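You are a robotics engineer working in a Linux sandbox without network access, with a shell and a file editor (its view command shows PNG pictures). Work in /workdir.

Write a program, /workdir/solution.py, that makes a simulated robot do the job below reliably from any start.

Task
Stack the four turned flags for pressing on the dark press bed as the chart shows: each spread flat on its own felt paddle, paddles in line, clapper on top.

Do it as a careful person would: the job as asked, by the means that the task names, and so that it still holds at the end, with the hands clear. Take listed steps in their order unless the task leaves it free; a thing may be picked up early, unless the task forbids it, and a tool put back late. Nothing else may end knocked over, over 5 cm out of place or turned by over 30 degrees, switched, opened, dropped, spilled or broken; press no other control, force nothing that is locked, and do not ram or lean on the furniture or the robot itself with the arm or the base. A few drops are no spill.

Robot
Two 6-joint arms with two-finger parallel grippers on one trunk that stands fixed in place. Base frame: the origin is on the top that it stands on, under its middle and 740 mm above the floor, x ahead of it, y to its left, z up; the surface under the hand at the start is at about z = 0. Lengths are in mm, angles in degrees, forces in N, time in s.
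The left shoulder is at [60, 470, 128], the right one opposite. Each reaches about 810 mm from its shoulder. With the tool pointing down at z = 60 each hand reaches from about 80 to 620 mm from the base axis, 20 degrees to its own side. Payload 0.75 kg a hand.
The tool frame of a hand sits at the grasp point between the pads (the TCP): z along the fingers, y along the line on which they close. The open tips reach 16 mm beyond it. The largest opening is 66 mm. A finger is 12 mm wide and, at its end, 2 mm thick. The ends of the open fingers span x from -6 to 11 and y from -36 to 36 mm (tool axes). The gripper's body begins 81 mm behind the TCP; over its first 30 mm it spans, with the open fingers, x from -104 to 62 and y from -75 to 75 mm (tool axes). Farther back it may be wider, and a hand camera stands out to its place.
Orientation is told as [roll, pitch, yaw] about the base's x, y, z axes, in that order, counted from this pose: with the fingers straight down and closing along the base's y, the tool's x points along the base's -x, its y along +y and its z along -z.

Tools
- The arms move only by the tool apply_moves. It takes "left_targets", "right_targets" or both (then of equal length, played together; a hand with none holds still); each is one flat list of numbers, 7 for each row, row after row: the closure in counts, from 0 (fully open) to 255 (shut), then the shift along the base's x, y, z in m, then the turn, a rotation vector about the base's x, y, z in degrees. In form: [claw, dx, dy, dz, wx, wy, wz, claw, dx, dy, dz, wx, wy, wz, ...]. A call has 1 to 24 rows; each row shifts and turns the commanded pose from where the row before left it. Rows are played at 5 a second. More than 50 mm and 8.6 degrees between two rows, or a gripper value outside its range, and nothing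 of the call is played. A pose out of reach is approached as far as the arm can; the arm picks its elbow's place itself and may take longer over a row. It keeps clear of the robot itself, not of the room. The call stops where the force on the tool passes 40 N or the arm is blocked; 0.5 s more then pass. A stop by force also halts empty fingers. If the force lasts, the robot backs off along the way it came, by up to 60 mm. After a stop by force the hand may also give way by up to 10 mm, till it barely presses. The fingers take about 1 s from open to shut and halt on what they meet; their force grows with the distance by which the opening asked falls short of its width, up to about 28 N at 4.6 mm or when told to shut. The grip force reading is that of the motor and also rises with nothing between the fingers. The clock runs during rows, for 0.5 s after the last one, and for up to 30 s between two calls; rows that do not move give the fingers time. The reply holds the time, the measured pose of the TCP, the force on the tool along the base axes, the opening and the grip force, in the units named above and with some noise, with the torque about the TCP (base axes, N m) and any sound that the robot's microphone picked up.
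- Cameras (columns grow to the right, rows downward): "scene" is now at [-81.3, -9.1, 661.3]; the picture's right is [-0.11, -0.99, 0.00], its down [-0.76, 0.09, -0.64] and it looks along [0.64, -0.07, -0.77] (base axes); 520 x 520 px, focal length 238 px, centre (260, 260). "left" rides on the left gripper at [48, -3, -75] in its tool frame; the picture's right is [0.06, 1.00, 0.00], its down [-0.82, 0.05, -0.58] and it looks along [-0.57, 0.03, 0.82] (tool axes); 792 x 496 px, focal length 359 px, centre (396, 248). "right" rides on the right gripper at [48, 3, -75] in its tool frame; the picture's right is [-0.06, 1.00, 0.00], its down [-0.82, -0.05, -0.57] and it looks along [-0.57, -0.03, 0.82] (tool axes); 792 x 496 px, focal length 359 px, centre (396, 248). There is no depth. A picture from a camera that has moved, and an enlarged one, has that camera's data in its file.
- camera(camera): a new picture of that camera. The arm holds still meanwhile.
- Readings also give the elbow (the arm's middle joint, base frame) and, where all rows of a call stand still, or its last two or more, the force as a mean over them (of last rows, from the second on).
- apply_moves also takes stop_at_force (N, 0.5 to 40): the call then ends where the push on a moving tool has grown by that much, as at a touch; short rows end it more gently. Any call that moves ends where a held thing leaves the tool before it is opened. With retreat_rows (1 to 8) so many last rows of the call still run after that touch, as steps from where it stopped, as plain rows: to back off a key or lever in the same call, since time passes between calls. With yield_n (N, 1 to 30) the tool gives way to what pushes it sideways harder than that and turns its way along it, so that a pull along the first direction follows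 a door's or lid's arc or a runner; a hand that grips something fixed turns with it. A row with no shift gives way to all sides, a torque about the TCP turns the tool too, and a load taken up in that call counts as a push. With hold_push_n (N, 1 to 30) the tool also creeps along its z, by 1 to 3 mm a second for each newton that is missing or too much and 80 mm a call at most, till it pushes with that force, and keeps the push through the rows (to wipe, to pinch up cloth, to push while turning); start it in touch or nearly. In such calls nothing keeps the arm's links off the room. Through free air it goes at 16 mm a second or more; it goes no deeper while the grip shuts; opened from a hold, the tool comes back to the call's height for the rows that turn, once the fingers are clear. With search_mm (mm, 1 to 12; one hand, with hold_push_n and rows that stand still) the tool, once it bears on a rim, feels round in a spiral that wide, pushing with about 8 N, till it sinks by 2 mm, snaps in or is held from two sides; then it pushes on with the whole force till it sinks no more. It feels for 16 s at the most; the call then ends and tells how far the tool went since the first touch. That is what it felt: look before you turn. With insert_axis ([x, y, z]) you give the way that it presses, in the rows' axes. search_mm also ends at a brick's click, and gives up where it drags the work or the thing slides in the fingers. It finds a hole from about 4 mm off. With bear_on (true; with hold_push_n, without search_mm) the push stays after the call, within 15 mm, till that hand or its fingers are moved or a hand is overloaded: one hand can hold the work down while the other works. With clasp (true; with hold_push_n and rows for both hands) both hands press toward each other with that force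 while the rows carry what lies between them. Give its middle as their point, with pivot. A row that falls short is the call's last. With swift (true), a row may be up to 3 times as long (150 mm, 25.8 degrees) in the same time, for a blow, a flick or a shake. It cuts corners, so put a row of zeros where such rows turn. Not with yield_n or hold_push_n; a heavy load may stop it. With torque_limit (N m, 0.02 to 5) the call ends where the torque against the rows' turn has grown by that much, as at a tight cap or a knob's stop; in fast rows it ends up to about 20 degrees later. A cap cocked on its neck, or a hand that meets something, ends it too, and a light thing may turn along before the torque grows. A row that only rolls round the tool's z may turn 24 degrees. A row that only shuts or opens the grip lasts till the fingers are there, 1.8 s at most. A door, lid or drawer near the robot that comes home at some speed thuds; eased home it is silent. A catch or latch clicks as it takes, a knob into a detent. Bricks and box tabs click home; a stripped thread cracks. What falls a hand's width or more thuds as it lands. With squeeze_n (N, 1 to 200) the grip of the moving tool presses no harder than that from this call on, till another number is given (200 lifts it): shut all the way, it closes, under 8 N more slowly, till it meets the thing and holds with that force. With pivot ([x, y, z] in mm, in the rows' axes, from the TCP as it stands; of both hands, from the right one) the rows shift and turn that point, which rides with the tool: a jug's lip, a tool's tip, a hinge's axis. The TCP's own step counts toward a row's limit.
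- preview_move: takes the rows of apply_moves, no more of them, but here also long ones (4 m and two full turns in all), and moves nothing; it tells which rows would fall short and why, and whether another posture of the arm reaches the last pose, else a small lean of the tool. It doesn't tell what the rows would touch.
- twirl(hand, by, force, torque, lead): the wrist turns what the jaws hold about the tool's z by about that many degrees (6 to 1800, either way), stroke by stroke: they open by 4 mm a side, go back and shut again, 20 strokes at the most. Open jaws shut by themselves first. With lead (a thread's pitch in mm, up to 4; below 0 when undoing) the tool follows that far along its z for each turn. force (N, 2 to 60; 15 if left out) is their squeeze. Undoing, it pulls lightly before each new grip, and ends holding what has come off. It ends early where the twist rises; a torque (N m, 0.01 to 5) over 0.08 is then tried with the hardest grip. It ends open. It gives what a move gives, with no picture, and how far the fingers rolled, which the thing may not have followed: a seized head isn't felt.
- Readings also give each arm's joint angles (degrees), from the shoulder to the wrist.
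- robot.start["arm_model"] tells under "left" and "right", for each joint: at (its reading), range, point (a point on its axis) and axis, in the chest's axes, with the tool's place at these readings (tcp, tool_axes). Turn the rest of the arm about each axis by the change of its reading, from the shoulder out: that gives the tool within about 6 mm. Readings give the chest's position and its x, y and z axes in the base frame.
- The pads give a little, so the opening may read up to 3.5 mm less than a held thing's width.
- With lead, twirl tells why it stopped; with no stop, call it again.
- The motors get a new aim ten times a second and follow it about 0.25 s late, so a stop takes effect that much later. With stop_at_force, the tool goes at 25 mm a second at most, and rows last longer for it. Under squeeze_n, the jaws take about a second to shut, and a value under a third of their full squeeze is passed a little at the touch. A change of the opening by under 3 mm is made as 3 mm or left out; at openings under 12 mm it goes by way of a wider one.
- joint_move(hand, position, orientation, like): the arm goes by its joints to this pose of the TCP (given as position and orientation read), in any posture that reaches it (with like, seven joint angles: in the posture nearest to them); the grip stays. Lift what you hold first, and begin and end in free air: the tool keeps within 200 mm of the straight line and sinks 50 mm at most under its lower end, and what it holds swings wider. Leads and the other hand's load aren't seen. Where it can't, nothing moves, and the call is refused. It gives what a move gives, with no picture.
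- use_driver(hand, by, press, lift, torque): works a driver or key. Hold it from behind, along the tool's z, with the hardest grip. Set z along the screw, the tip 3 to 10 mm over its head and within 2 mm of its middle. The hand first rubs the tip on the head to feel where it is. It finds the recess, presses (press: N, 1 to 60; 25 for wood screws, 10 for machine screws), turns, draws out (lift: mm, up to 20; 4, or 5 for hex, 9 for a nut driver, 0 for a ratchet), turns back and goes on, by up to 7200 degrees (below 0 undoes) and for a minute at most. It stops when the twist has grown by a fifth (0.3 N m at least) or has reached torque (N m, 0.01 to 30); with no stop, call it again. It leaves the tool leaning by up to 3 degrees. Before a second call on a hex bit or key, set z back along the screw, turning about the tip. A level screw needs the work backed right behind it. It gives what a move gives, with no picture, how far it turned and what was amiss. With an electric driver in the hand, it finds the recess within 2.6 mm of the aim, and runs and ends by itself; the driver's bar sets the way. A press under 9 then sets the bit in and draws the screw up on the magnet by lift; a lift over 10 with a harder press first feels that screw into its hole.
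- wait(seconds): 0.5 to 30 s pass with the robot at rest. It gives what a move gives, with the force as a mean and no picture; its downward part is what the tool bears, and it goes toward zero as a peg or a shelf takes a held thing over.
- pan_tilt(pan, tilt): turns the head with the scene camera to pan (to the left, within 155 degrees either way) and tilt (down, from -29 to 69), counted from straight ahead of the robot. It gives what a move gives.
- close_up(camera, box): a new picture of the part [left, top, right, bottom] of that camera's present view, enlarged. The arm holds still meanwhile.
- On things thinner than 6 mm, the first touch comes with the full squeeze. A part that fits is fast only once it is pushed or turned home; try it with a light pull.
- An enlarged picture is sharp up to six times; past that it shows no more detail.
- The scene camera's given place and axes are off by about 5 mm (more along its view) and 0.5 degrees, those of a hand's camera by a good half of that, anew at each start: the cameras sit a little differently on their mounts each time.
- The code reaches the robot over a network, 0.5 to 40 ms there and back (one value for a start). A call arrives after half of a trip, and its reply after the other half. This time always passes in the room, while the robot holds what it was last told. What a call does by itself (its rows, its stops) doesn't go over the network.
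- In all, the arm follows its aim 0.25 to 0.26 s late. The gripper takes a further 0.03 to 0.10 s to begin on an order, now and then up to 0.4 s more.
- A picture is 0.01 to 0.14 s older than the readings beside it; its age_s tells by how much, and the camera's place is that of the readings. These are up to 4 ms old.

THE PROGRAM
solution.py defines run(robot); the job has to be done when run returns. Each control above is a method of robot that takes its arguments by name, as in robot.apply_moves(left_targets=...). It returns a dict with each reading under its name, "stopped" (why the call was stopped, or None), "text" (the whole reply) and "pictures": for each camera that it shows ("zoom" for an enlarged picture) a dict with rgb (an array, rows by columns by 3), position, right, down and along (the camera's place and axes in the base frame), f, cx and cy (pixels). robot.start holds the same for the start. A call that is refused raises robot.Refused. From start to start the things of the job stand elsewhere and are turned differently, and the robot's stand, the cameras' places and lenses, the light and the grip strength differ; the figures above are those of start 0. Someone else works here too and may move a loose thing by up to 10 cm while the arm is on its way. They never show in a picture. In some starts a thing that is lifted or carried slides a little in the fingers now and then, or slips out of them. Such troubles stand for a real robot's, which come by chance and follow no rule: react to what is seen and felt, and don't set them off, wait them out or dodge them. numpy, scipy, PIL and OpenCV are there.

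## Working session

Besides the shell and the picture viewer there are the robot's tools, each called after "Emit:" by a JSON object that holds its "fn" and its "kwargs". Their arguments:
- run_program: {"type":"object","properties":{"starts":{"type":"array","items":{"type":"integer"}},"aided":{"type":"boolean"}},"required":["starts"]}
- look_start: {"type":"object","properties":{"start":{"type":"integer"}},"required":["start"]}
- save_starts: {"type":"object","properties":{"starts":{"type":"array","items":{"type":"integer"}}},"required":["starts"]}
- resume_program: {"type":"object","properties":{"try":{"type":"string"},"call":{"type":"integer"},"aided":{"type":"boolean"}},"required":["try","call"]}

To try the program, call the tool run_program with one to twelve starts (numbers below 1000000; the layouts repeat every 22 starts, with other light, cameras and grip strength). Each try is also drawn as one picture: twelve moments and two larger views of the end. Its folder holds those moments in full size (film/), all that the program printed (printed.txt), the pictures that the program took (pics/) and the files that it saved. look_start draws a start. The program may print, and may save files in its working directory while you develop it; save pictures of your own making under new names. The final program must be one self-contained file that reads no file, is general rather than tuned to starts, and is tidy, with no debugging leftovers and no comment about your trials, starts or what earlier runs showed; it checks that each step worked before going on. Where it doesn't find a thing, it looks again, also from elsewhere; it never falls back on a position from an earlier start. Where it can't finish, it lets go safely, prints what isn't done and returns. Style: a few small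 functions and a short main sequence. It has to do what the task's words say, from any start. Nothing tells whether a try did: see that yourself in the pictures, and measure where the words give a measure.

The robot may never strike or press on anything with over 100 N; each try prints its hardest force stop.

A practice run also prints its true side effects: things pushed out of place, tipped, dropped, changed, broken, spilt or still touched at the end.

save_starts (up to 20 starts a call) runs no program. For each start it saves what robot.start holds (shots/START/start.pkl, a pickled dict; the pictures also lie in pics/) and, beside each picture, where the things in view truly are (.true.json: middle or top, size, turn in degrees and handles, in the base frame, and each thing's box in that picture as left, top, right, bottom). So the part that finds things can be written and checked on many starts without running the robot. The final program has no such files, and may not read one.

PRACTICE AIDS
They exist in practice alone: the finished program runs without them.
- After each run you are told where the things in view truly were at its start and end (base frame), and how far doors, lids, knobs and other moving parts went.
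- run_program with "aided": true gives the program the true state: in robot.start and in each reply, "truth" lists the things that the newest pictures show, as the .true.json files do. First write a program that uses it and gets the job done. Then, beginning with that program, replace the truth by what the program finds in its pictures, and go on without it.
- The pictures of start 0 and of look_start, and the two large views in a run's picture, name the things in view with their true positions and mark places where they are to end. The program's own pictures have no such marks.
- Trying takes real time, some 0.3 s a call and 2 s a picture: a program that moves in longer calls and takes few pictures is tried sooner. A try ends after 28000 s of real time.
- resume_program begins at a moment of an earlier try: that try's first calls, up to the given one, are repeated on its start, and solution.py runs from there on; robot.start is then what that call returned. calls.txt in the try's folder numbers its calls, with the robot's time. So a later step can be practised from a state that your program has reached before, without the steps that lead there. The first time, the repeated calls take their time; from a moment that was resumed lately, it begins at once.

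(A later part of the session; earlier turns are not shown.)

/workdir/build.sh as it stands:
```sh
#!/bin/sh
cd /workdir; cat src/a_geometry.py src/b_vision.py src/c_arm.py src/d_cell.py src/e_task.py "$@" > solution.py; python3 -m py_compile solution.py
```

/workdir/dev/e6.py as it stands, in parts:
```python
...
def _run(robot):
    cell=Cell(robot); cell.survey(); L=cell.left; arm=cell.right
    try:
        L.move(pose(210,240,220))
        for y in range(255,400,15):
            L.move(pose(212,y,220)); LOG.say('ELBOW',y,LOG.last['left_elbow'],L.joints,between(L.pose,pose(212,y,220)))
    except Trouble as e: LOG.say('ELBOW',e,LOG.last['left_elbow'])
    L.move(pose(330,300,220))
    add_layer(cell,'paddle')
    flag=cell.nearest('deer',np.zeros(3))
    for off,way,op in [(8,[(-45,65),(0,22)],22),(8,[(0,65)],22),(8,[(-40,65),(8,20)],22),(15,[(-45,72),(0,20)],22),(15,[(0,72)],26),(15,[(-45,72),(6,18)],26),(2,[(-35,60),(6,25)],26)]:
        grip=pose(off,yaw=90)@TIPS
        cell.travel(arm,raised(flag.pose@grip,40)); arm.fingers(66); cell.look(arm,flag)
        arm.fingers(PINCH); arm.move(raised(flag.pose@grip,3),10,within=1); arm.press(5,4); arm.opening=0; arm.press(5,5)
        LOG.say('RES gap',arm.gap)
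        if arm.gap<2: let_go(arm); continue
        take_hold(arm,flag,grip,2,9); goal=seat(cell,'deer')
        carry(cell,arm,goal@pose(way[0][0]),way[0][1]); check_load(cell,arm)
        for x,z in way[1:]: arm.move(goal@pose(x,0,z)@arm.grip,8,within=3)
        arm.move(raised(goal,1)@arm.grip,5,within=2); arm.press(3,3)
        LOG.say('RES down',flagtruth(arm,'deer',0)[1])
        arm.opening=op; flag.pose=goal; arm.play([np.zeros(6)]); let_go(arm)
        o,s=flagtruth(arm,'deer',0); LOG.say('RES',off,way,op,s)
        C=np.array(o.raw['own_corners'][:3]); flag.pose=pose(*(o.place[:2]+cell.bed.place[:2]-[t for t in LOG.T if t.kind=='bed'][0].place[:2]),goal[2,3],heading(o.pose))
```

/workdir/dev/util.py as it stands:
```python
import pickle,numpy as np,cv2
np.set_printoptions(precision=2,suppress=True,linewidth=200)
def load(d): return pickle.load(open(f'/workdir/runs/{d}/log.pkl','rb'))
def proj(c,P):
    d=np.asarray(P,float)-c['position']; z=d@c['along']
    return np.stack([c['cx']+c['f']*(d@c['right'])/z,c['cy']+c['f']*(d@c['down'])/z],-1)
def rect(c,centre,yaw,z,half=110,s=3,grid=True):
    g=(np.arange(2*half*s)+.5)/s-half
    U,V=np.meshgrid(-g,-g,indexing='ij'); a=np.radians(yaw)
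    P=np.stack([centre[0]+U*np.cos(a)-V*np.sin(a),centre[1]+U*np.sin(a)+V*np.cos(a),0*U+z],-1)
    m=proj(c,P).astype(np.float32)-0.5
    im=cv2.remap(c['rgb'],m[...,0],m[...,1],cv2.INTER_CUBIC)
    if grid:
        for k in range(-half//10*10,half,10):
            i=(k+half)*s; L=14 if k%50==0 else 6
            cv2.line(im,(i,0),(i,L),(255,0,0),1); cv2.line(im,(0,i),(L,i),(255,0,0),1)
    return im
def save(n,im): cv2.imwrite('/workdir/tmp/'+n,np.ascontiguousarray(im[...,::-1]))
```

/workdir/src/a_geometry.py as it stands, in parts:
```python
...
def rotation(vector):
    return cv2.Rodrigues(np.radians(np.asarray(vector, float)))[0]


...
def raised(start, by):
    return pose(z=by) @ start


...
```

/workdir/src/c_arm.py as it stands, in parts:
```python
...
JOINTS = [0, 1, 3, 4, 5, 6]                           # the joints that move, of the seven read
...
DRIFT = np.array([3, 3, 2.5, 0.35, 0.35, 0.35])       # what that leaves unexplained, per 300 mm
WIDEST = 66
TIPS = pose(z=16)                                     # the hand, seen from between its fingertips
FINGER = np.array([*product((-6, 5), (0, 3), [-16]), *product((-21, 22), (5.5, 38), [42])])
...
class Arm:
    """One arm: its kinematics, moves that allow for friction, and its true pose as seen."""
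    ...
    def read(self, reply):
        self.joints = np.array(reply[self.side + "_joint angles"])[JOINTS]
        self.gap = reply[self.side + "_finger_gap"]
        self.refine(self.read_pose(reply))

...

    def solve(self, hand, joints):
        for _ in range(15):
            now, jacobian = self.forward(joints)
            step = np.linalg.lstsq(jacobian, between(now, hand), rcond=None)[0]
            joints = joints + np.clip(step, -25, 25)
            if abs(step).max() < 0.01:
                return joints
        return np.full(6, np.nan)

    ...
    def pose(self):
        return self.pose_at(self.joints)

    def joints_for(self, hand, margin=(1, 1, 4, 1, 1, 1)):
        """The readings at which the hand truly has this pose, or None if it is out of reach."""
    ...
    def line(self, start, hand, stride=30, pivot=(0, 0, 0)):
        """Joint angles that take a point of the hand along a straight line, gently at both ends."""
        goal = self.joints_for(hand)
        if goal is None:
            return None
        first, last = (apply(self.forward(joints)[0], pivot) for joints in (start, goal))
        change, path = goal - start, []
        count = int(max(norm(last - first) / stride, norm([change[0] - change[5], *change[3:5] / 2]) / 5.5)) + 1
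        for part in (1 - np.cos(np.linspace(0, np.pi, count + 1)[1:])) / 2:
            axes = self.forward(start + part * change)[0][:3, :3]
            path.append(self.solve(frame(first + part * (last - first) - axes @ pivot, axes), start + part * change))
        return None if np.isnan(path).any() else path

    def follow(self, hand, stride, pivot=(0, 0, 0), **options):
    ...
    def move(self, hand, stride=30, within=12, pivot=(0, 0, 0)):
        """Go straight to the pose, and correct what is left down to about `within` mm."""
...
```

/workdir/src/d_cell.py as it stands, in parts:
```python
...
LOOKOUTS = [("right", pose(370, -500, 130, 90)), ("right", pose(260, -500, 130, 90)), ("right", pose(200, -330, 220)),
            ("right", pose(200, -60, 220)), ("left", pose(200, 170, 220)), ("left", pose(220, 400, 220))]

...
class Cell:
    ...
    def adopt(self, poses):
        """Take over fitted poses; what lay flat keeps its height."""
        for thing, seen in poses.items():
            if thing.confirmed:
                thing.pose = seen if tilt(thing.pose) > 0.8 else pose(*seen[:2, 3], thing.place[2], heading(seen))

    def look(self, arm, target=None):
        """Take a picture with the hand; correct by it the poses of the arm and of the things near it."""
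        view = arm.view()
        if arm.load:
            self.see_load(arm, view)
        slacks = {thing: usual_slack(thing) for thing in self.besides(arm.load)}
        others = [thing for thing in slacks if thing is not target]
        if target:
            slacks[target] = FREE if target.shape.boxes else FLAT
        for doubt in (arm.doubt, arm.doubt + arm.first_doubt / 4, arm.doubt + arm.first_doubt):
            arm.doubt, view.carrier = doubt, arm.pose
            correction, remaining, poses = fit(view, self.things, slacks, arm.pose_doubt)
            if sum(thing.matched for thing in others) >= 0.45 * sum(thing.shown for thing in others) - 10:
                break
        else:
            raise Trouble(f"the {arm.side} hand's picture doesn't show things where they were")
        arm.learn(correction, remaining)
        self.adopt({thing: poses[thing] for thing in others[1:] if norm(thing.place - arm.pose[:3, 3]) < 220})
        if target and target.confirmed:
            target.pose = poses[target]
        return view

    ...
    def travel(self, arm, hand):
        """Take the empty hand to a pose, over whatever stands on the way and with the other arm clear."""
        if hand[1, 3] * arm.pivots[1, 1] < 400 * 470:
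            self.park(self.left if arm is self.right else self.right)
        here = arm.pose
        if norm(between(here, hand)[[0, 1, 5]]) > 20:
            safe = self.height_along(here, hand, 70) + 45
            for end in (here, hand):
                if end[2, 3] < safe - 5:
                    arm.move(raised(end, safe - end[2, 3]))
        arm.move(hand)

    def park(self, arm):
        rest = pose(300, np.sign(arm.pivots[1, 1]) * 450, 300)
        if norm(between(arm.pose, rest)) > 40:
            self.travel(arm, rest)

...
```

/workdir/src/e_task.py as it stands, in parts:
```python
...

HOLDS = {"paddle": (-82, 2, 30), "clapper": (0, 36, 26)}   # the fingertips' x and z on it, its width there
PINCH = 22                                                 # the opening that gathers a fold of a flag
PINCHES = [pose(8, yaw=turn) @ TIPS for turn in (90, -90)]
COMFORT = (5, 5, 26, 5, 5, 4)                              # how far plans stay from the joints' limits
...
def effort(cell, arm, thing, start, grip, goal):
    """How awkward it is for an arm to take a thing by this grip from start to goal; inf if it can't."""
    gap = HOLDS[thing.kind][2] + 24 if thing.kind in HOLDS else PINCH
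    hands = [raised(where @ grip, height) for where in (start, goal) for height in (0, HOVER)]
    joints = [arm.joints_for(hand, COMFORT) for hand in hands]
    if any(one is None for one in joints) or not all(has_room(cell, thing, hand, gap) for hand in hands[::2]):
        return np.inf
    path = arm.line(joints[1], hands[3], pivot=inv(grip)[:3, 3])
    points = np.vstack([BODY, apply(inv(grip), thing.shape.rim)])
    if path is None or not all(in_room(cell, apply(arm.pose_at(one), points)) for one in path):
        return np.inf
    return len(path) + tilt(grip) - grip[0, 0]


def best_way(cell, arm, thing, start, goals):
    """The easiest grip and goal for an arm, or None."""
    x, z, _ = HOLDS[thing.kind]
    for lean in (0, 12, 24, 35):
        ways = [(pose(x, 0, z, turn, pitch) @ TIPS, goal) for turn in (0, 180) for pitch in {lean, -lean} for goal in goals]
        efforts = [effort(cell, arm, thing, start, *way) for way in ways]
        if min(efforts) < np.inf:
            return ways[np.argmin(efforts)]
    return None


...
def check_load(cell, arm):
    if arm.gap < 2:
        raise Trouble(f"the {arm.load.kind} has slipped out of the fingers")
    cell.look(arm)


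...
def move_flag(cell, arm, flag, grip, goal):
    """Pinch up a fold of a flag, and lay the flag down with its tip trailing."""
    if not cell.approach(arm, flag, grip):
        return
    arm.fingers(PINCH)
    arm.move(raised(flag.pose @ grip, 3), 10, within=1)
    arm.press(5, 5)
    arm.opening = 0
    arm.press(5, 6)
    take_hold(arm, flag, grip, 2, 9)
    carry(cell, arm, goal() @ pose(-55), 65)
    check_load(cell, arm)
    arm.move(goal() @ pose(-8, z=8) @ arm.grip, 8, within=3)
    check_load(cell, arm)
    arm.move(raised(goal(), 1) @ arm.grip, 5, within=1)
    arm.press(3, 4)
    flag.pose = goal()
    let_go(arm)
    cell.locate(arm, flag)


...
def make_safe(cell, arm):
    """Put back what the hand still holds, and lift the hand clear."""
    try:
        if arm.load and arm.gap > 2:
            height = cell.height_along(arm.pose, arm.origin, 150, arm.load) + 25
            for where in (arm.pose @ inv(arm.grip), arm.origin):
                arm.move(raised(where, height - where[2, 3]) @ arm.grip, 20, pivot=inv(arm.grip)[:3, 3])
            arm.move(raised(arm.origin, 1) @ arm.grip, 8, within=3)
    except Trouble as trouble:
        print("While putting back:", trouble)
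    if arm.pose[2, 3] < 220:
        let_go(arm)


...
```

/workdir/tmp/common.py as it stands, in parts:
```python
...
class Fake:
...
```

Emit:
{"fn": "run_program", "kwargs": {"starts": [9], "aided": true}}

```text
start 9: the program ran to its end; ended at 126 s after 106 calls; force stops 0; side effects: turned deer is still touched; picture: runs/016_start9/film.png
truly, at the start (base frame, mm): felt paddle middle [288.0, -34.0, 19.0], turned -90.0 degrees; felt paddle middle [287.0, 96.0, 19.0], turned -90.0 degrees; felt paddle middle [286.0, 226.0, 19.0], turned -90.0 degrees; felt paddle middle [277.0, 405.0, 19.0], turned -150.0 degrees; turned deer flag middle [394.0, -505.0, 1.0], its own corners [[420.0, -543.0, 1.0], [420.0, -467.0, 1.0], [320.0, -505.0, 1.0], [320.0, -505.0, 1.0]], 100% lying open; turned holly flag middle [267.0, -396.0, 1.0], its own corners [[291.0, -435.0, 1.0], [294.0, -360.0, 1.0], [193.0, -393.0, 0.0], [193.0, -393.0, 0.0]], 100% lying open; turned star flag middle [395.0, -394.0, 1.0], its own corners [[422.0, -432.0, 1.0], [420.0, -356.0, 1.0], [322.0, -394.0, 0.0], [322.0, -394.0, 0.0]], 100% lying open; turned forest flag middle [259.0, -521.0, 1.0], its own corners [[272.0, -565.0, 1.0], [295.0, -493.0, 1.0], [189.0, -500.0, 0.0], [189.0, -500.0, 0.0]], 100% lying open; wooden clapper middle [452.0, 32.0, 40.0], turned 0.0 degrees; dark press bed middle [321.0, -222.0, 24.0], turned 11.0 degrees
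truly, at the end (base frame, mm): felt paddle middle [314.0, -225.0, 43.0], turned -79.0 degrees; felt paddle middle [287.0, 96.0, 19.0], turned -90.0 degrees; felt paddle middle [286.0, 226.0, 19.0], turned -90.0 degrees; felt paddle middle [277.0, 405.0, 19.0], turned -150.0 degrees; turned deer flag middle [374.0, -498.0, 112.0], its own corners [[390.0, -523.0, 135.0], [399.0, -476.0, 131.0], [334.0, -498.0, 60.0], [334.0, -498.0, 60.0]], 76% lying open; turned holly flag middle [267.0, -396.0, 1.0], its own corners [[291.0, -435.0, 1.0], [294.0, -360.0, 1.0], [193.0, -393.0, 0.0], [193.0, -393.0, 0.0]], 100% lying open; turned star flag middle [395.0, -394.0, 1.0], its own corners [[422.0, -432.0, 1.0], [420.0, -356.0, 1.0], [322.0, -394.0, 0.0], [322.0, -394.0, 0.0]], 100% lying open; turned forest flag middle [259.0, -521.0, 1.0], its own corners [[272.0, -565.0, 1.0], [295.0, -493.0, 1.0], [189.0, -500.0, 0.0], [189.0, -500.0, 0.0]], 100% lying open; wooden clapper middle [452.0, 32.0, 40.0], turned 0.0 degrees; dark press bed middle [321.0, -222.0, 24.0], turned 11.0 degrees; green t-shirt middle [206.0, -820.0, 2.0], its own corners (two of the hem, then the upper outer ends) [[-25.0, -653.0, 2.0], [-25.0, -986.0, 2.0], [321.0, -1072.0, 3.0], [321.0, -568.0, 3.0]], the middle of its top edge [409.0, -820.0, 2.0], 100% lying open
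CRASH
```

```bash
cd /workdir; grep -E 'ELBOW|RES|!!|xx' runs/016_start9/dev.txt | cut -c1-190; tail -32 runs/016_start9/dev.txt | cut -c1-170
```

```text
9 t12 ELBOW 255 [39.1, 500.0, 432.1] [ 55.1 -18.1 110.1  -0.1  87.7  55.1] [ 0.4  1.7 -1.7  0.2  0.3  0. ]
10 t12 ELBOW 270 [30.1, 510.1, 430.0] [ 53.  -20.6 112.5  -0.1  87.7  53. ] [ 0.7  0.7 -0.4  0.3  0.3  0. ]
11 t13 ELBOW 285 [21.1, 517.9, 428.0] [ 50.8 -22.8 114.3   0.1  88.3  50.7] [ 1.   0.7 -0.4  0.3  0.1  0. ]
12 t14 ELBOW 300 [16.0, 520.1, 427.0] [ 48.5 -23.9 116.1   0.   88.7  48.2] [-0.1  2.   4.7 -0.6 -0.6  0.2]
13 t15 ELBOW 315 [11.1, 521.0, 425.9] [ 45.8 -24.6 117.4   0.1  89.7  45.5] [-1.5  3.   8.6 -1.7 -1.8  0.2]
14 t16 !! stopped in row 1 (left hand): the arm was blocked (upper arm on something outside); the commanded pose is now the measured one None
14 t16   xx move the left arm was stopped: stopped in row 1 (left hand): the arm was blocked (upper arm on something outside); the commanded pose is now the measured one
14 t16 ELBOW the left arm was stopped: stopped in row 1 (left hand): the arm was blocked (upper arm on something outside); the commanded pose is now the measured one [3.8, 521.1, 424.0]
45 t51 RES gap 1.9
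57 t65 RES gap 1.8
69 t78 RES gap 1.8
81 t91 RES gap 1.6
93 t104 RES gap 1.6
105 t124 RES gap 3.0
106 t126   xx check_load the deer has slipped out of the fingers
86 t96   look r [-1.6 -1.  -0.  -0.2 -0.2 -0.1] 210/215 deer 60/64 (378 -502 -1|-2 t0.1) err[3 -2 -2|-1] T 1.0
91 t101     move r (393 -503 18|88 t0.1) n4 [-1.2  1.  -3.2  0.3  0.5 -0.2] F [-1. -1. 26.]
92 t102     press (390 -502 22|88 t0.8) gap 22.1 F [-3.4, -0.6, 3.6]
93 t104     press (390 -500 22|88 t0.9) gap 1.6 F [-3.0, -1.5, 4.5]
93 t104 RES gap 1.6
95 t107     move r (389 -500 82|88 t1.0) n1 [ 4.6 -0.7 -1.1 -0.5 -1.3 -0.1] F [ 0.  1. -6.]
97 t109     move r (393 -503 55|88 t0.1) n1 [ 2.7 -2.5 -1.6 -0.2 -0.6  0. ] F [ 1. -1.  4.]
98 t109   look r [-1.7 -0.9  0.3  0.  -0.  -0.1] 206/211 deer 59/65 (377 -499 -1|-2 t0.1) err[2 -2 -3|-1] T 1.0
103 t116     move r (392 -500 18|88 t0.1) n4 [-3.2 -0.4 -3.5 -0.1  0.8  0. ] F [ 7.  0. 21.]
104 t118     press (387 -499 22|87 t1.3) gap 21.9 F [3.4, -0.9, 8.0]
105 t124     press (387 -499 22|88 t1.4) gap 3.0 F [0.4, 0.4, 8.2]
105 t124 RES gap 3.0
105 t124   hold gap 3.0
106 t126     move r (387 -499 144|88 t1.4) n1 [ 9.1  0.2  1.9 -0.1 -2.3  0. ] F [ 1. -1. -5.]
106 t126   xx check_load the deer has slipped out of the fingers
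106 t126 Traceback (most recent call last):
  File "solution.py", line 1139, in run
    try: _run(LOG)
         ~~~~^^^^^
  File "solution.py", line 1163, in _run
    carry(cell,arm,goal@pose(way[0][0]),way[0][1]); check_load(cell,arm)
    ~~~~~^^^^^^^^^^^^^^^^^^^^^^^^^^^^^^^^^^^^^^^^^
  File "solution.py", line 891, in carry
    check_load(cell, arm)
    ~~~~~~~~~~^^^^^^^^^^^
  File "solution.py", line 1113, in new
    try: r=old(*a,**k)
           ~~~^^^^^^^^
  File "solution.py", line 882, in check_load
    raise Trouble(f"the {arm.load.kind} has slipped out of the fingers")
<run_path>.Trouble: the deer has slipped out of the fingers
```

```bash
cd /workdir && python3 - <<'E'
s=open('src/c_arm.py').read()
s=s.replace("""    def solve(self, hand, joints):""","""    def elbow(self, joints):
        waist, shoulder = (rotation(axis * angle) for axis, angle in zip(self.axes, (joints - self.home)[:2]))
        return self.pivots[1] + waist @ shoulder @ (self.pivots[2] - self.pivots[1])

    def solve(self, hand, joints):""")
open('src/c_arm.py','w').write(s)
E
cat > tmp/z.py <<'E'
exec(open('/workdir/tmp/common.py').read())
L=load('016_start9'); rb=Fake(L); A=Arm(rb,'left'); print(A.pivots)
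for c in (9,13): r=L[c][2]; print(A.elbow(np.array(r['left_joint angles'])[JOINTS]),r['left_elbow'])
for z in (30,70,105,220):
    print('z',z)
    for x in (110,150,200,250,300):
        print(x,*['%4.0f'%(A.elbow(j)[1]) if (j:=A.joints_for(pose(x,y,z))) is not None else '   -' for y in range(100,560,40)])
E
python3 tmp/z.py
```

```text
[[ 60.  469.8  80.1]
 [ 60.  469.8 128.1]
 [ 98.6 469.9 431.5]
 [297.8 470.2 413.5]
 [397.4 470.3 404.4]
 [396.5 470.4 299.7]]
[ 39.1 499.9 431.7] [39.1, 500.0, 432.1]
[ 10.6 520.5 425.6] [11.1, 521.0, 425.9]
z 30
110  341  371  403  437  474  514  557  598  611  516  356  328
150  338  367  398  429  462  495  526  547  541  488  420  391
200  333  361  388  416  444  469  490  501  497  476  451  438
250  326  352  378  403  427  447  464  474  476  471  465  464
300  320  344  368  391  412  431  446  458  465  469  472  478
z 70
110  361  394  429  466  505  547  589  625  626  518  348  307
150  357  389  422  456  491  525  555  572  556  491  410  370
200  350  380  410  440  469  494  514  520  509  479  444  422
250  341  369  396  423  447  467  482  488  485  473  460  452
300  332  358  383  407  428  446  460  468  471  470  469  470
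z 105
110  375  410  447  485  526  567  606  636  631  519  346  298
150  370  404  439  475  510  544  571  584  562  493  407  361
200  362  394  425  456  485  510  528  531  515  480  440  414
250  352  381  410  436  461  480  493  497  490  474  457  445
300  341  368  394  418  439  457  469  475  475  471  466  464
z 220
110  397  436  475  514  552  587  618  638  625  516  352  302
150  391  429  466  502  536  565  586  590  563  492  407  358
200  380  416  450  481  509  531  544  542  520  481  437  406
250  367  400  431  458  482  500  509  508  496  476  453  436
300  351  382  411  436  457  473  483  485  481  472  463  456
```

```bash
cd /workdir && python3 - <<'E'
s=open('src/c_arm.py').read()
s=s.replace("""        return None if np.isnan(path).any() else path
""","""        if np.isnan(path).any() or max(self.elbow(one)[1] for one in path) > max(ELBOW_ROOM, self.elbow(start)[1] + 2):
            return None
        return path
""")
s=s.replace("WIDEST = 66\n","ELBOW_ROOM = 513                                      # beyond this y an elbow is too near the side wall\nWIDEST = 66\n")
open('src/c_arm.py','w').write(s)
s=open('src/d_cell.py').read()
s=s.replace('("left", pose(220, 400, 220))','("left", pose(300, 400, 220))')
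s=s.replace("rest = pose(300, np.sign(arm.pivots[1, 1]) * 450, 300)","rest = pose(340, np.sign(arm.pivots[1, 1]) * 450, 290)")
s=s.replace("""        if target and target.confirmed:
            target.pose = poses[target]
""","""        if target and target.confirmed and target.shape.boxes:
            target.pose = poses[target]
        elif target:
            self.adopt({target: poses[target]})
""")
s=s.replace("""                    arm.move(raised(end, safe - end[2, 3]))
        arm.move(hand)
""","""                    arm.move(raised(end, safe - end[2, 3]))
        if arm.line(arm.joints, hand) is None:
            arm.move(pose(360, (here[1, 3] + hand[1, 3]) / 2, 200))
        arm.move(hand)
""")
open('src/d_cell.py','w').write(s)
s=open('src/e_task.py').read()
s=s.replace('"paddle": (-82, 2, 30)','"paddle": (-82, 3, 30)')
s=s.replace("""    path = arm.line(joints[1]""","""    if max(arm.elbow(one)[1] for one in joints) > ELBOW_ROOM - 6:
        return np.inf
    path = arm.line(joints[1]""")
s=s.replace("""        ways = [(pose(x, 0, z, turn, pitch) @ TIPS, goal) for turn in (0, 180) for pitch in {lean, -lean} for goal in goals]
""","""        tips = pose(x - lean / 5 * (thing.kind == "paddle"), 0, z + lean / 15)
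        ways = [(tips @ pose(yaw=turn, pitch=pitch) @ TIPS, goal)
                for turn, pitch, goal in product((0, 180), {lean, -lean}, goals)]
""")
s=s.replace("if arm.gap < 2:","if arm.gap < EMPTY:").replace("grip, 2, 9)","grip, EMPTY, 9)").replace("arm.gap > 2:","arm.gap > EMPTY:")
s=s.replace("PINCHES = ","EMPTY = 0.8                                                # shut fingers read less than this\nPINCHES = ",1)
s=s.replace("arm.move(raised(flag.pose @ grip, 3), 10, within=1)","arm.move(raised(flag.pose @ grip, 7), 10, within=1)")
open('src/e_task.py','w').write(s)
s=open('dev/e6.py').read()
a=s.index("    try:\n        L.move"); b=s.index("    add_layer")
s=s[:a]+s[b:]
s=s.replace("raised(flag.pose@grip,3)","raised(flag.pose@grip,7)").replace("arm.gap<2","arm.gap<EMPTY").replace("grip,2,9","grip,EMPTY,9").replace("raised(goal,1)@arm.grip,5,within=2","raised(goal,2)@arm.grip,5,within=2")
open('dev/e6.py','w').write(s)
E
./build.sh dev/hook.py dev/e6.py; python3 tmp/plan.py | grep -o 'pad  l\[[^ ]*\|no hand[^;]*\|^01.*' | tr '\n' ' '
```

```text
012_start0 pad  l[0,0]>(282,0|0) pad  l[0,12]>(282,0|0) 013_start1 pad  l[0,0]>(282,0|0) pad  l[0,0]>(282,0|0) pad  l[0,12]>(282,0|0) 013_start4 pad  l[0,0]>(282,20|0) pad  l[0,12]>(282,20|0) 013_start9 pad  l[0,0]>(282,0|0) pad  l[0,0]>(282,0|0) 013_start12 pad  l[0,0]>(282,0|0) pad  l[0,24]>(282,0|0) 013_start14 pad  l[0,0]>(282,-20|0) pad  l[0,12]>(282,-20|0) 013_start16 pad  l[0,0]>(282,0|0) pad  l[0,0]>(282,0|0) 013_start19 pad  l[0,0]>(282,0|0) pad  l[0,0]>(282,0|0) pad  l[0,24]>(282,0|0) 
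```

Emit:
{"fn": "run_program", "kwargs": {"starts": [9], "aided": true}}

```text
start 9: the program ran to its end; ended at 45 s after 47 calls; force stops 1, the hardest at 51 N; side effects: none; picture: runs/017_start9/film.png
truly, at the start (base frame, mm): felt paddle middle [288.0, -34.0, 19.0], turned -90.0 degrees; felt paddle middle [287.0, 96.0, 19.0], turned -90.0 degrees; felt paddle middle [286.0, 226.0, 19.0], turned -90.0 degrees; felt paddle middle [277.0, 405.0, 19.0], turned -150.0 degrees; turned deer flag middle [394.0, -505.0, 1.0], its own corners [[420.0, -543.0, 1.0], [420.0, -467.0, 1.0], [320.0, -505.0, 1.0], [320.0, -505.0, 1.0]], 100% lying open; turned holly flag middle [267.0, -396.0, 1.0], its own corners [[291.0, -435.0, 1.0], [294.0, -360.0, 1.0], [193.0, -393.0, 0.0], [193.0, -393.0, 0.0]], 100% lying open; turned star flag middle [395.0, -394.0, 1.0], its own corners [[422.0, -432.0, 1.0], [420.0, -356.0, 1.0], [322.0, -394.0, 0.0], [322.0, -394.0, 0.0]], 100% lying open; turned forest flag middle [259.0, -521.0, 1.0], its own corners [[272.0, -565.0, 1.0], [295.0, -493.0, 1.0], [189.0, -500.0, 0.0], [189.0, -500.0, 0.0]], 100% lying open; wooden clapper middle [452.0, 32.0, 40.0], turned 0.0 degrees; dark press bed middle [321.0, -222.0, 24.0], turned 11.0 degrees
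truly, at the end (base frame, mm): felt paddle middle [317.0, -222.0, 43.0], turned -79.0 degrees; felt paddle middle [287.0, 96.0, 19.0], turned -90.0 degrees; felt paddle middle [286.0, 226.0, 19.0], turned -90.0 degrees; felt paddle middle [277.0, 405.0, 19.0], turned -150.0 degrees; turned deer flag middle [394.0, -505.0, 1.0], its own corners [[420.0, -543.0, 1.0], [420.0, -467.0, 1.0], [320.0, -505.0, 1.0], [320.0, -505.0, 1.0]], 100% lying open; turned holly flag middle [267.0, -396.0, 1.0], its own corners [[291.0, -435.0, 1.0], [294.0, -360.0, 1.0], [193.0, -393.0, 0.0], [193.0, -393.0, 0.0]], 100% lying open; turned star flag middle [395.0, -394.0, 1.0], its own corners [[422.0, -432.0, 1.0], [420.0, -356.0, 1.0], [322.0, -394.0, 0.0], [322.0, -394.0, 0.0]], 100% lying open; turned forest flag middle [259.0, -521.0, 1.0], its own corners [[272.0, -565.0, 1.0], [295.0, -493.0, 1.0], [189.0, -500.0, 0.0], [189.0, -500.0, 0.0]], 100% lying open; wooden clapper middle [452.0, 32.0, 40.0], turned 0.0 degrees; dark press bed middle [321.0, -222.0, 24.0], turned 11.0 degrees; blue project board middle [347.0, 61.0, 6.0], turned -90.0 degrees
CRASH
```

```bash
cd /workdir && grep -E 'RES|!!|xx|Error' runs/017_start9/dev.txt | cut -c1-190
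```

```text
47 t45 !! stopped in row 1 (right hand): the force on the tool passed its limit at 51 N (the readings are from after the stop); the commanded pose is now the measured one None
47 t45   xx move_rigid the right arm was stopped: stopped in row 1 (right hand): the force on the tool passed its limit at 51 N (the readings are from after the stop); the commanded pose is 
47 t45   xx add_layer the right arm was stopped: stopped in row 1 (right hand): the force on the tool passed its limit at 51 N (the readings are from after the stop); the commanded pose is n
```

```bash
cd /workdir; cut -c1-220 runs/017_start9/dev.txt | head -60; wc -l src/*.py dev/*.py
```

```text
1 t1     move l (340 450 290|0 t0.0) n1 [-1.6  0.3 -4.5  0.   1.1  0.1] F [ 0.  1. -4.]
2 t2     move r (340 -450 290|0 t0.0) n1 [ 1.6 -2.7 -4.2 -0.2  0.7 -0.1] F [7. 1. 5.]
7 t3 survey stack 0 boa(350 60 0|-0 t0.0) bed(323 -223 12|11 t0.0) pad(310 95 12|-0 t0.0) pad(310 -36 12|0 t0.0) pad(293 390 12|-60 t0.0) pad(311 225 12|-0 t0.0) cla(457 29 12|90 t0.0) dee(386 -506 -0|-0 t0.0) hol(261 -3
7 t3 move_rigid right paddle (310 -36 12|0 t0.0) grip (-82 0 19|0 t0.0) to (331 -222 36|11 t0.0)
8 t14     move r (228 -36 106|0 t0.0) n1 [-0.7  3.4 -0.3  0.   0.1  0.2] F [ -3. -10.  -1.]
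9 t14   look r [-3.2 -1.1  5.   1.7  2.9 -3.5] 321/332 paddle 154/174 (310 -36 11|0 t0.9) err[4 -2 -1|0] T0 
10 t15     move r (227 -36 56|0 t0.0) n1 [ 1.2  0.1 -2.4  0.1  0.2  0.1] F [0. 2. 4.]
11 t15   look r [ 0.1 -0.2 -0.7  0.   0.1 -0. ] 162/170 paddle 149/168 (310 -36 12|-0 t0.3) err[4 -2 -0|-0] T0 
13 t18     move r (227 -36 31|-0 t0.0) n1 [ 0.5  0.4 -0.5 -0.   0.2 -0.1] F [0. 2. 3.]
14 t19   hold gap 29.1
15 t20     move r (226 -37 80|0 t0.1) n1 [-0.2  1.1  8.3  0.5 -0.7  0. ] F [-1. -1. -6.]
16 t20   look r [-0.1 -0.2 -0.5 -0.   0.  -0. ] 114/114 paddle 37/58 (310 -38 55|1 t0.5) err[4 -2 2|-0] T1 
16 t20   grip change [-0.1 -0.  -0.5 -0.1  0.8 -0.6] gap 29.1
17 t23     move r (250 -237 80|10 t0.8) n1 [-2.  -1.9 -4.3 -0.2  0.3 -0.1] F [ 5.  7. -2.]
18 t23   look r [-3.5  0.1  0.2  0.   0.   0.1] 102/103 paddle 48/58 (333 -220 67|11 t0.4) err[5 -1 2|-0] T0 
18 t23   grip change [-0.1 -0.1  0.1  0.1  0.  -0.1] gap 29.1
19 t24     move r (251 -237 64|10 t0.8) n1 [ 0.2 -0.4 -1.3 -0.3  0.3  0.3] F [0. 1. 4.]
20 t24   look r [-0.5 -0.5 -0.1  0.  -0.  -0. ] 76/76 paddle 31/54 (327 -221 51|11 t3.7) err[-3 -1 5|0] T1 
20 t24   grip change [ 5.5  0.3 -0.7 -2.6  2.  -0.6] gap 29.1
24 t28     move r (257 -236 53|10 t3.8) n4 [-0.  -1.3 -1.7 -0.4  0.  -0.1] F [ 1.  5. 13.]
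26 t30     move r (259 -241 116|9 t4.0) n1 [ 1.8  1.   3.9  0.7 -0.5  0.1] F [ 0.  0. -6.]
28 t31   look r [-0.  -0.2 -0.4 -0.   0.  -0.1] 244/252 paddle 143/164 (340 -221 35|11 t0.2) err[3 -1 -1|-0] T0 
28 t31   seated False [ 7.5 -1.2  0.   0.   0.  -0.3]
28 t31 move_rigid right paddle (339 -221 36|11 t0.0) grip (-82 0 19|0 t0.0) to (332 -222 36|11 t0.0)
29 t32     move r (258 -236 130|11 t0.0) n1 [ 0.3  1.7  2.4  0.6 -0.1  0.1] F [6. 7. 1.]
30 t32   look r [-0.6 -0.3 -0.   0.  -0.   0. ] 243/258 paddle 156/175 (340 -221 35|11 t0.2) err[3 -1 -1|-0] T0 
31 t33     move r (258 -236 80|11 t0.0) n1 [-2.1  0.5 -3.9  0.1  0.  -0.1] F [1. 1. 4.]
32 t33   look r [-0.9 -0.1 -0.3  0.  -0.1 -0. ] 213/214 paddle 138/164 (339 -221 36|11 t0.1) err[2 -1 -0|-0] T0 
35 t36     move r (258 -236 55|11 t0.0) n2 [ 0.2 -0.9  0.1  0.1 -0.2  0.5] F [-4. -6. -0.]
36 t37   hold gap 29.1
37 t38     move r (257 -235 75|10 t0.1) n1 [ 2.   1.8  1.8  0.3 -0.2 -0.1] F [ 1. -0. -8.]
38 t38   look r [-0.8 -0.3 -0.3  0.   0.   0. ] 93/94 paddle 47/56 (336 -222 56|11 t0.9) err[1 -0 2|-0] T0 
38 t38   grip change [ 0.5 -0.  -0.3 -0.1  1.2 -0.5] gap 29.1
39 t39     move r (251 -237 75|10 t1.2) n1 [-2.3 -0.4 -1.4 -0.4  0.7  0.4] F [ 2.  3. -5.]
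40 t39   look r [-0.3 -0.2 -0.  -0.   0.   0.1] 95/96 paddle 47/56 (334 -222 58|10 t0.7) err[1 -1 1|-1] T0 
40 t39   grip change [-0.  0.  0.  0. -0.  0.] gap 29.1
41 t41     move r (252 -237 65|11 t1.2) n1 [ 0.8  1.   0.4  0.2 -0.3  0.1] F [2. 1. 4.]
42 t41   look r [-0.7 -0.1  0.1  0.   0.  -0. ] 79/79 paddle 35/55 (326 -221 53|12 t2.5) err[-3 1 9|1] T1 
42 t41   grip change [ 4.2 -1.  -5.7 -2.3  1.6 -1.2] gap 29.1
46 t44     move r (256 -237 49|9 t3.7) n4 [ 0.7 -2.4 -4.8 -0.7  0.3 -0.6] F [-8. -2. 33.]
47 t45 !! stopped in row 1 (right hand): the force on the tool passed its limit at 51 N (the readings are from after the stop); the commanded pose is now the measured one None
47 t45   xx move_rigid the right arm was stopped: stopped in row 1 (right hand): the force on the tool passed its limit at 51 N (the readings are from after the stop); the commanded pose is now the measured one
47 t45   xx add_layer the right arm was stopped: stopped in row 1 (right hand): the force on the tool passed its limit at 51 N (the readings are from after the stop); the commanded pose is now the measured one
47 t45 Traceback (most recent call last):
  File "solution.py", line 1155, in run
    try: _run(LOG)
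         ~~~~^^^^^
  File "solution.py", line 1164, in _run
    add_layer(cell,'paddle')
    ~~~~~~~~~^^^^^^^^^^^^^^^
  File "solution.py", line 1129, in new
    try: r=old(*a,**k)
           ~~~^^^^^^^^
  File "solution.py", line 1055, in add_layer
    move_rigid(cell, arm, thing, grip, lambda: below.pose @ offset)
    ~~~~~~~~~~^^^^^^^^^^^^^^^^^^^^^^^^^^^^^^^^^^^^^^^^^^^^^^^^^^^^^
  File "solution.py", line 1129, in new
    try: r=old(*a,**k)
           ~~~^^^^^^^^
  File "solution.py", line 933, in move_rigid
   71 src/a_geometry.py
  273 src/b_vision.py
  212 src/c_arm.py
  247 src/d_cell.py
  286 src/e_task.py
   55 dev/base.py
   22 dev/e1.py
   28 dev/e2.py
   21 dev/e3.py
   13 dev/e4.py
   20 dev/e5.py
   21 dev/e6.py
   69 dev/hook.py
   26 dev/kin.py
   18 dev/log.py
   18 dev/util.py
   73 dev/vis0.py
 1473 total
```

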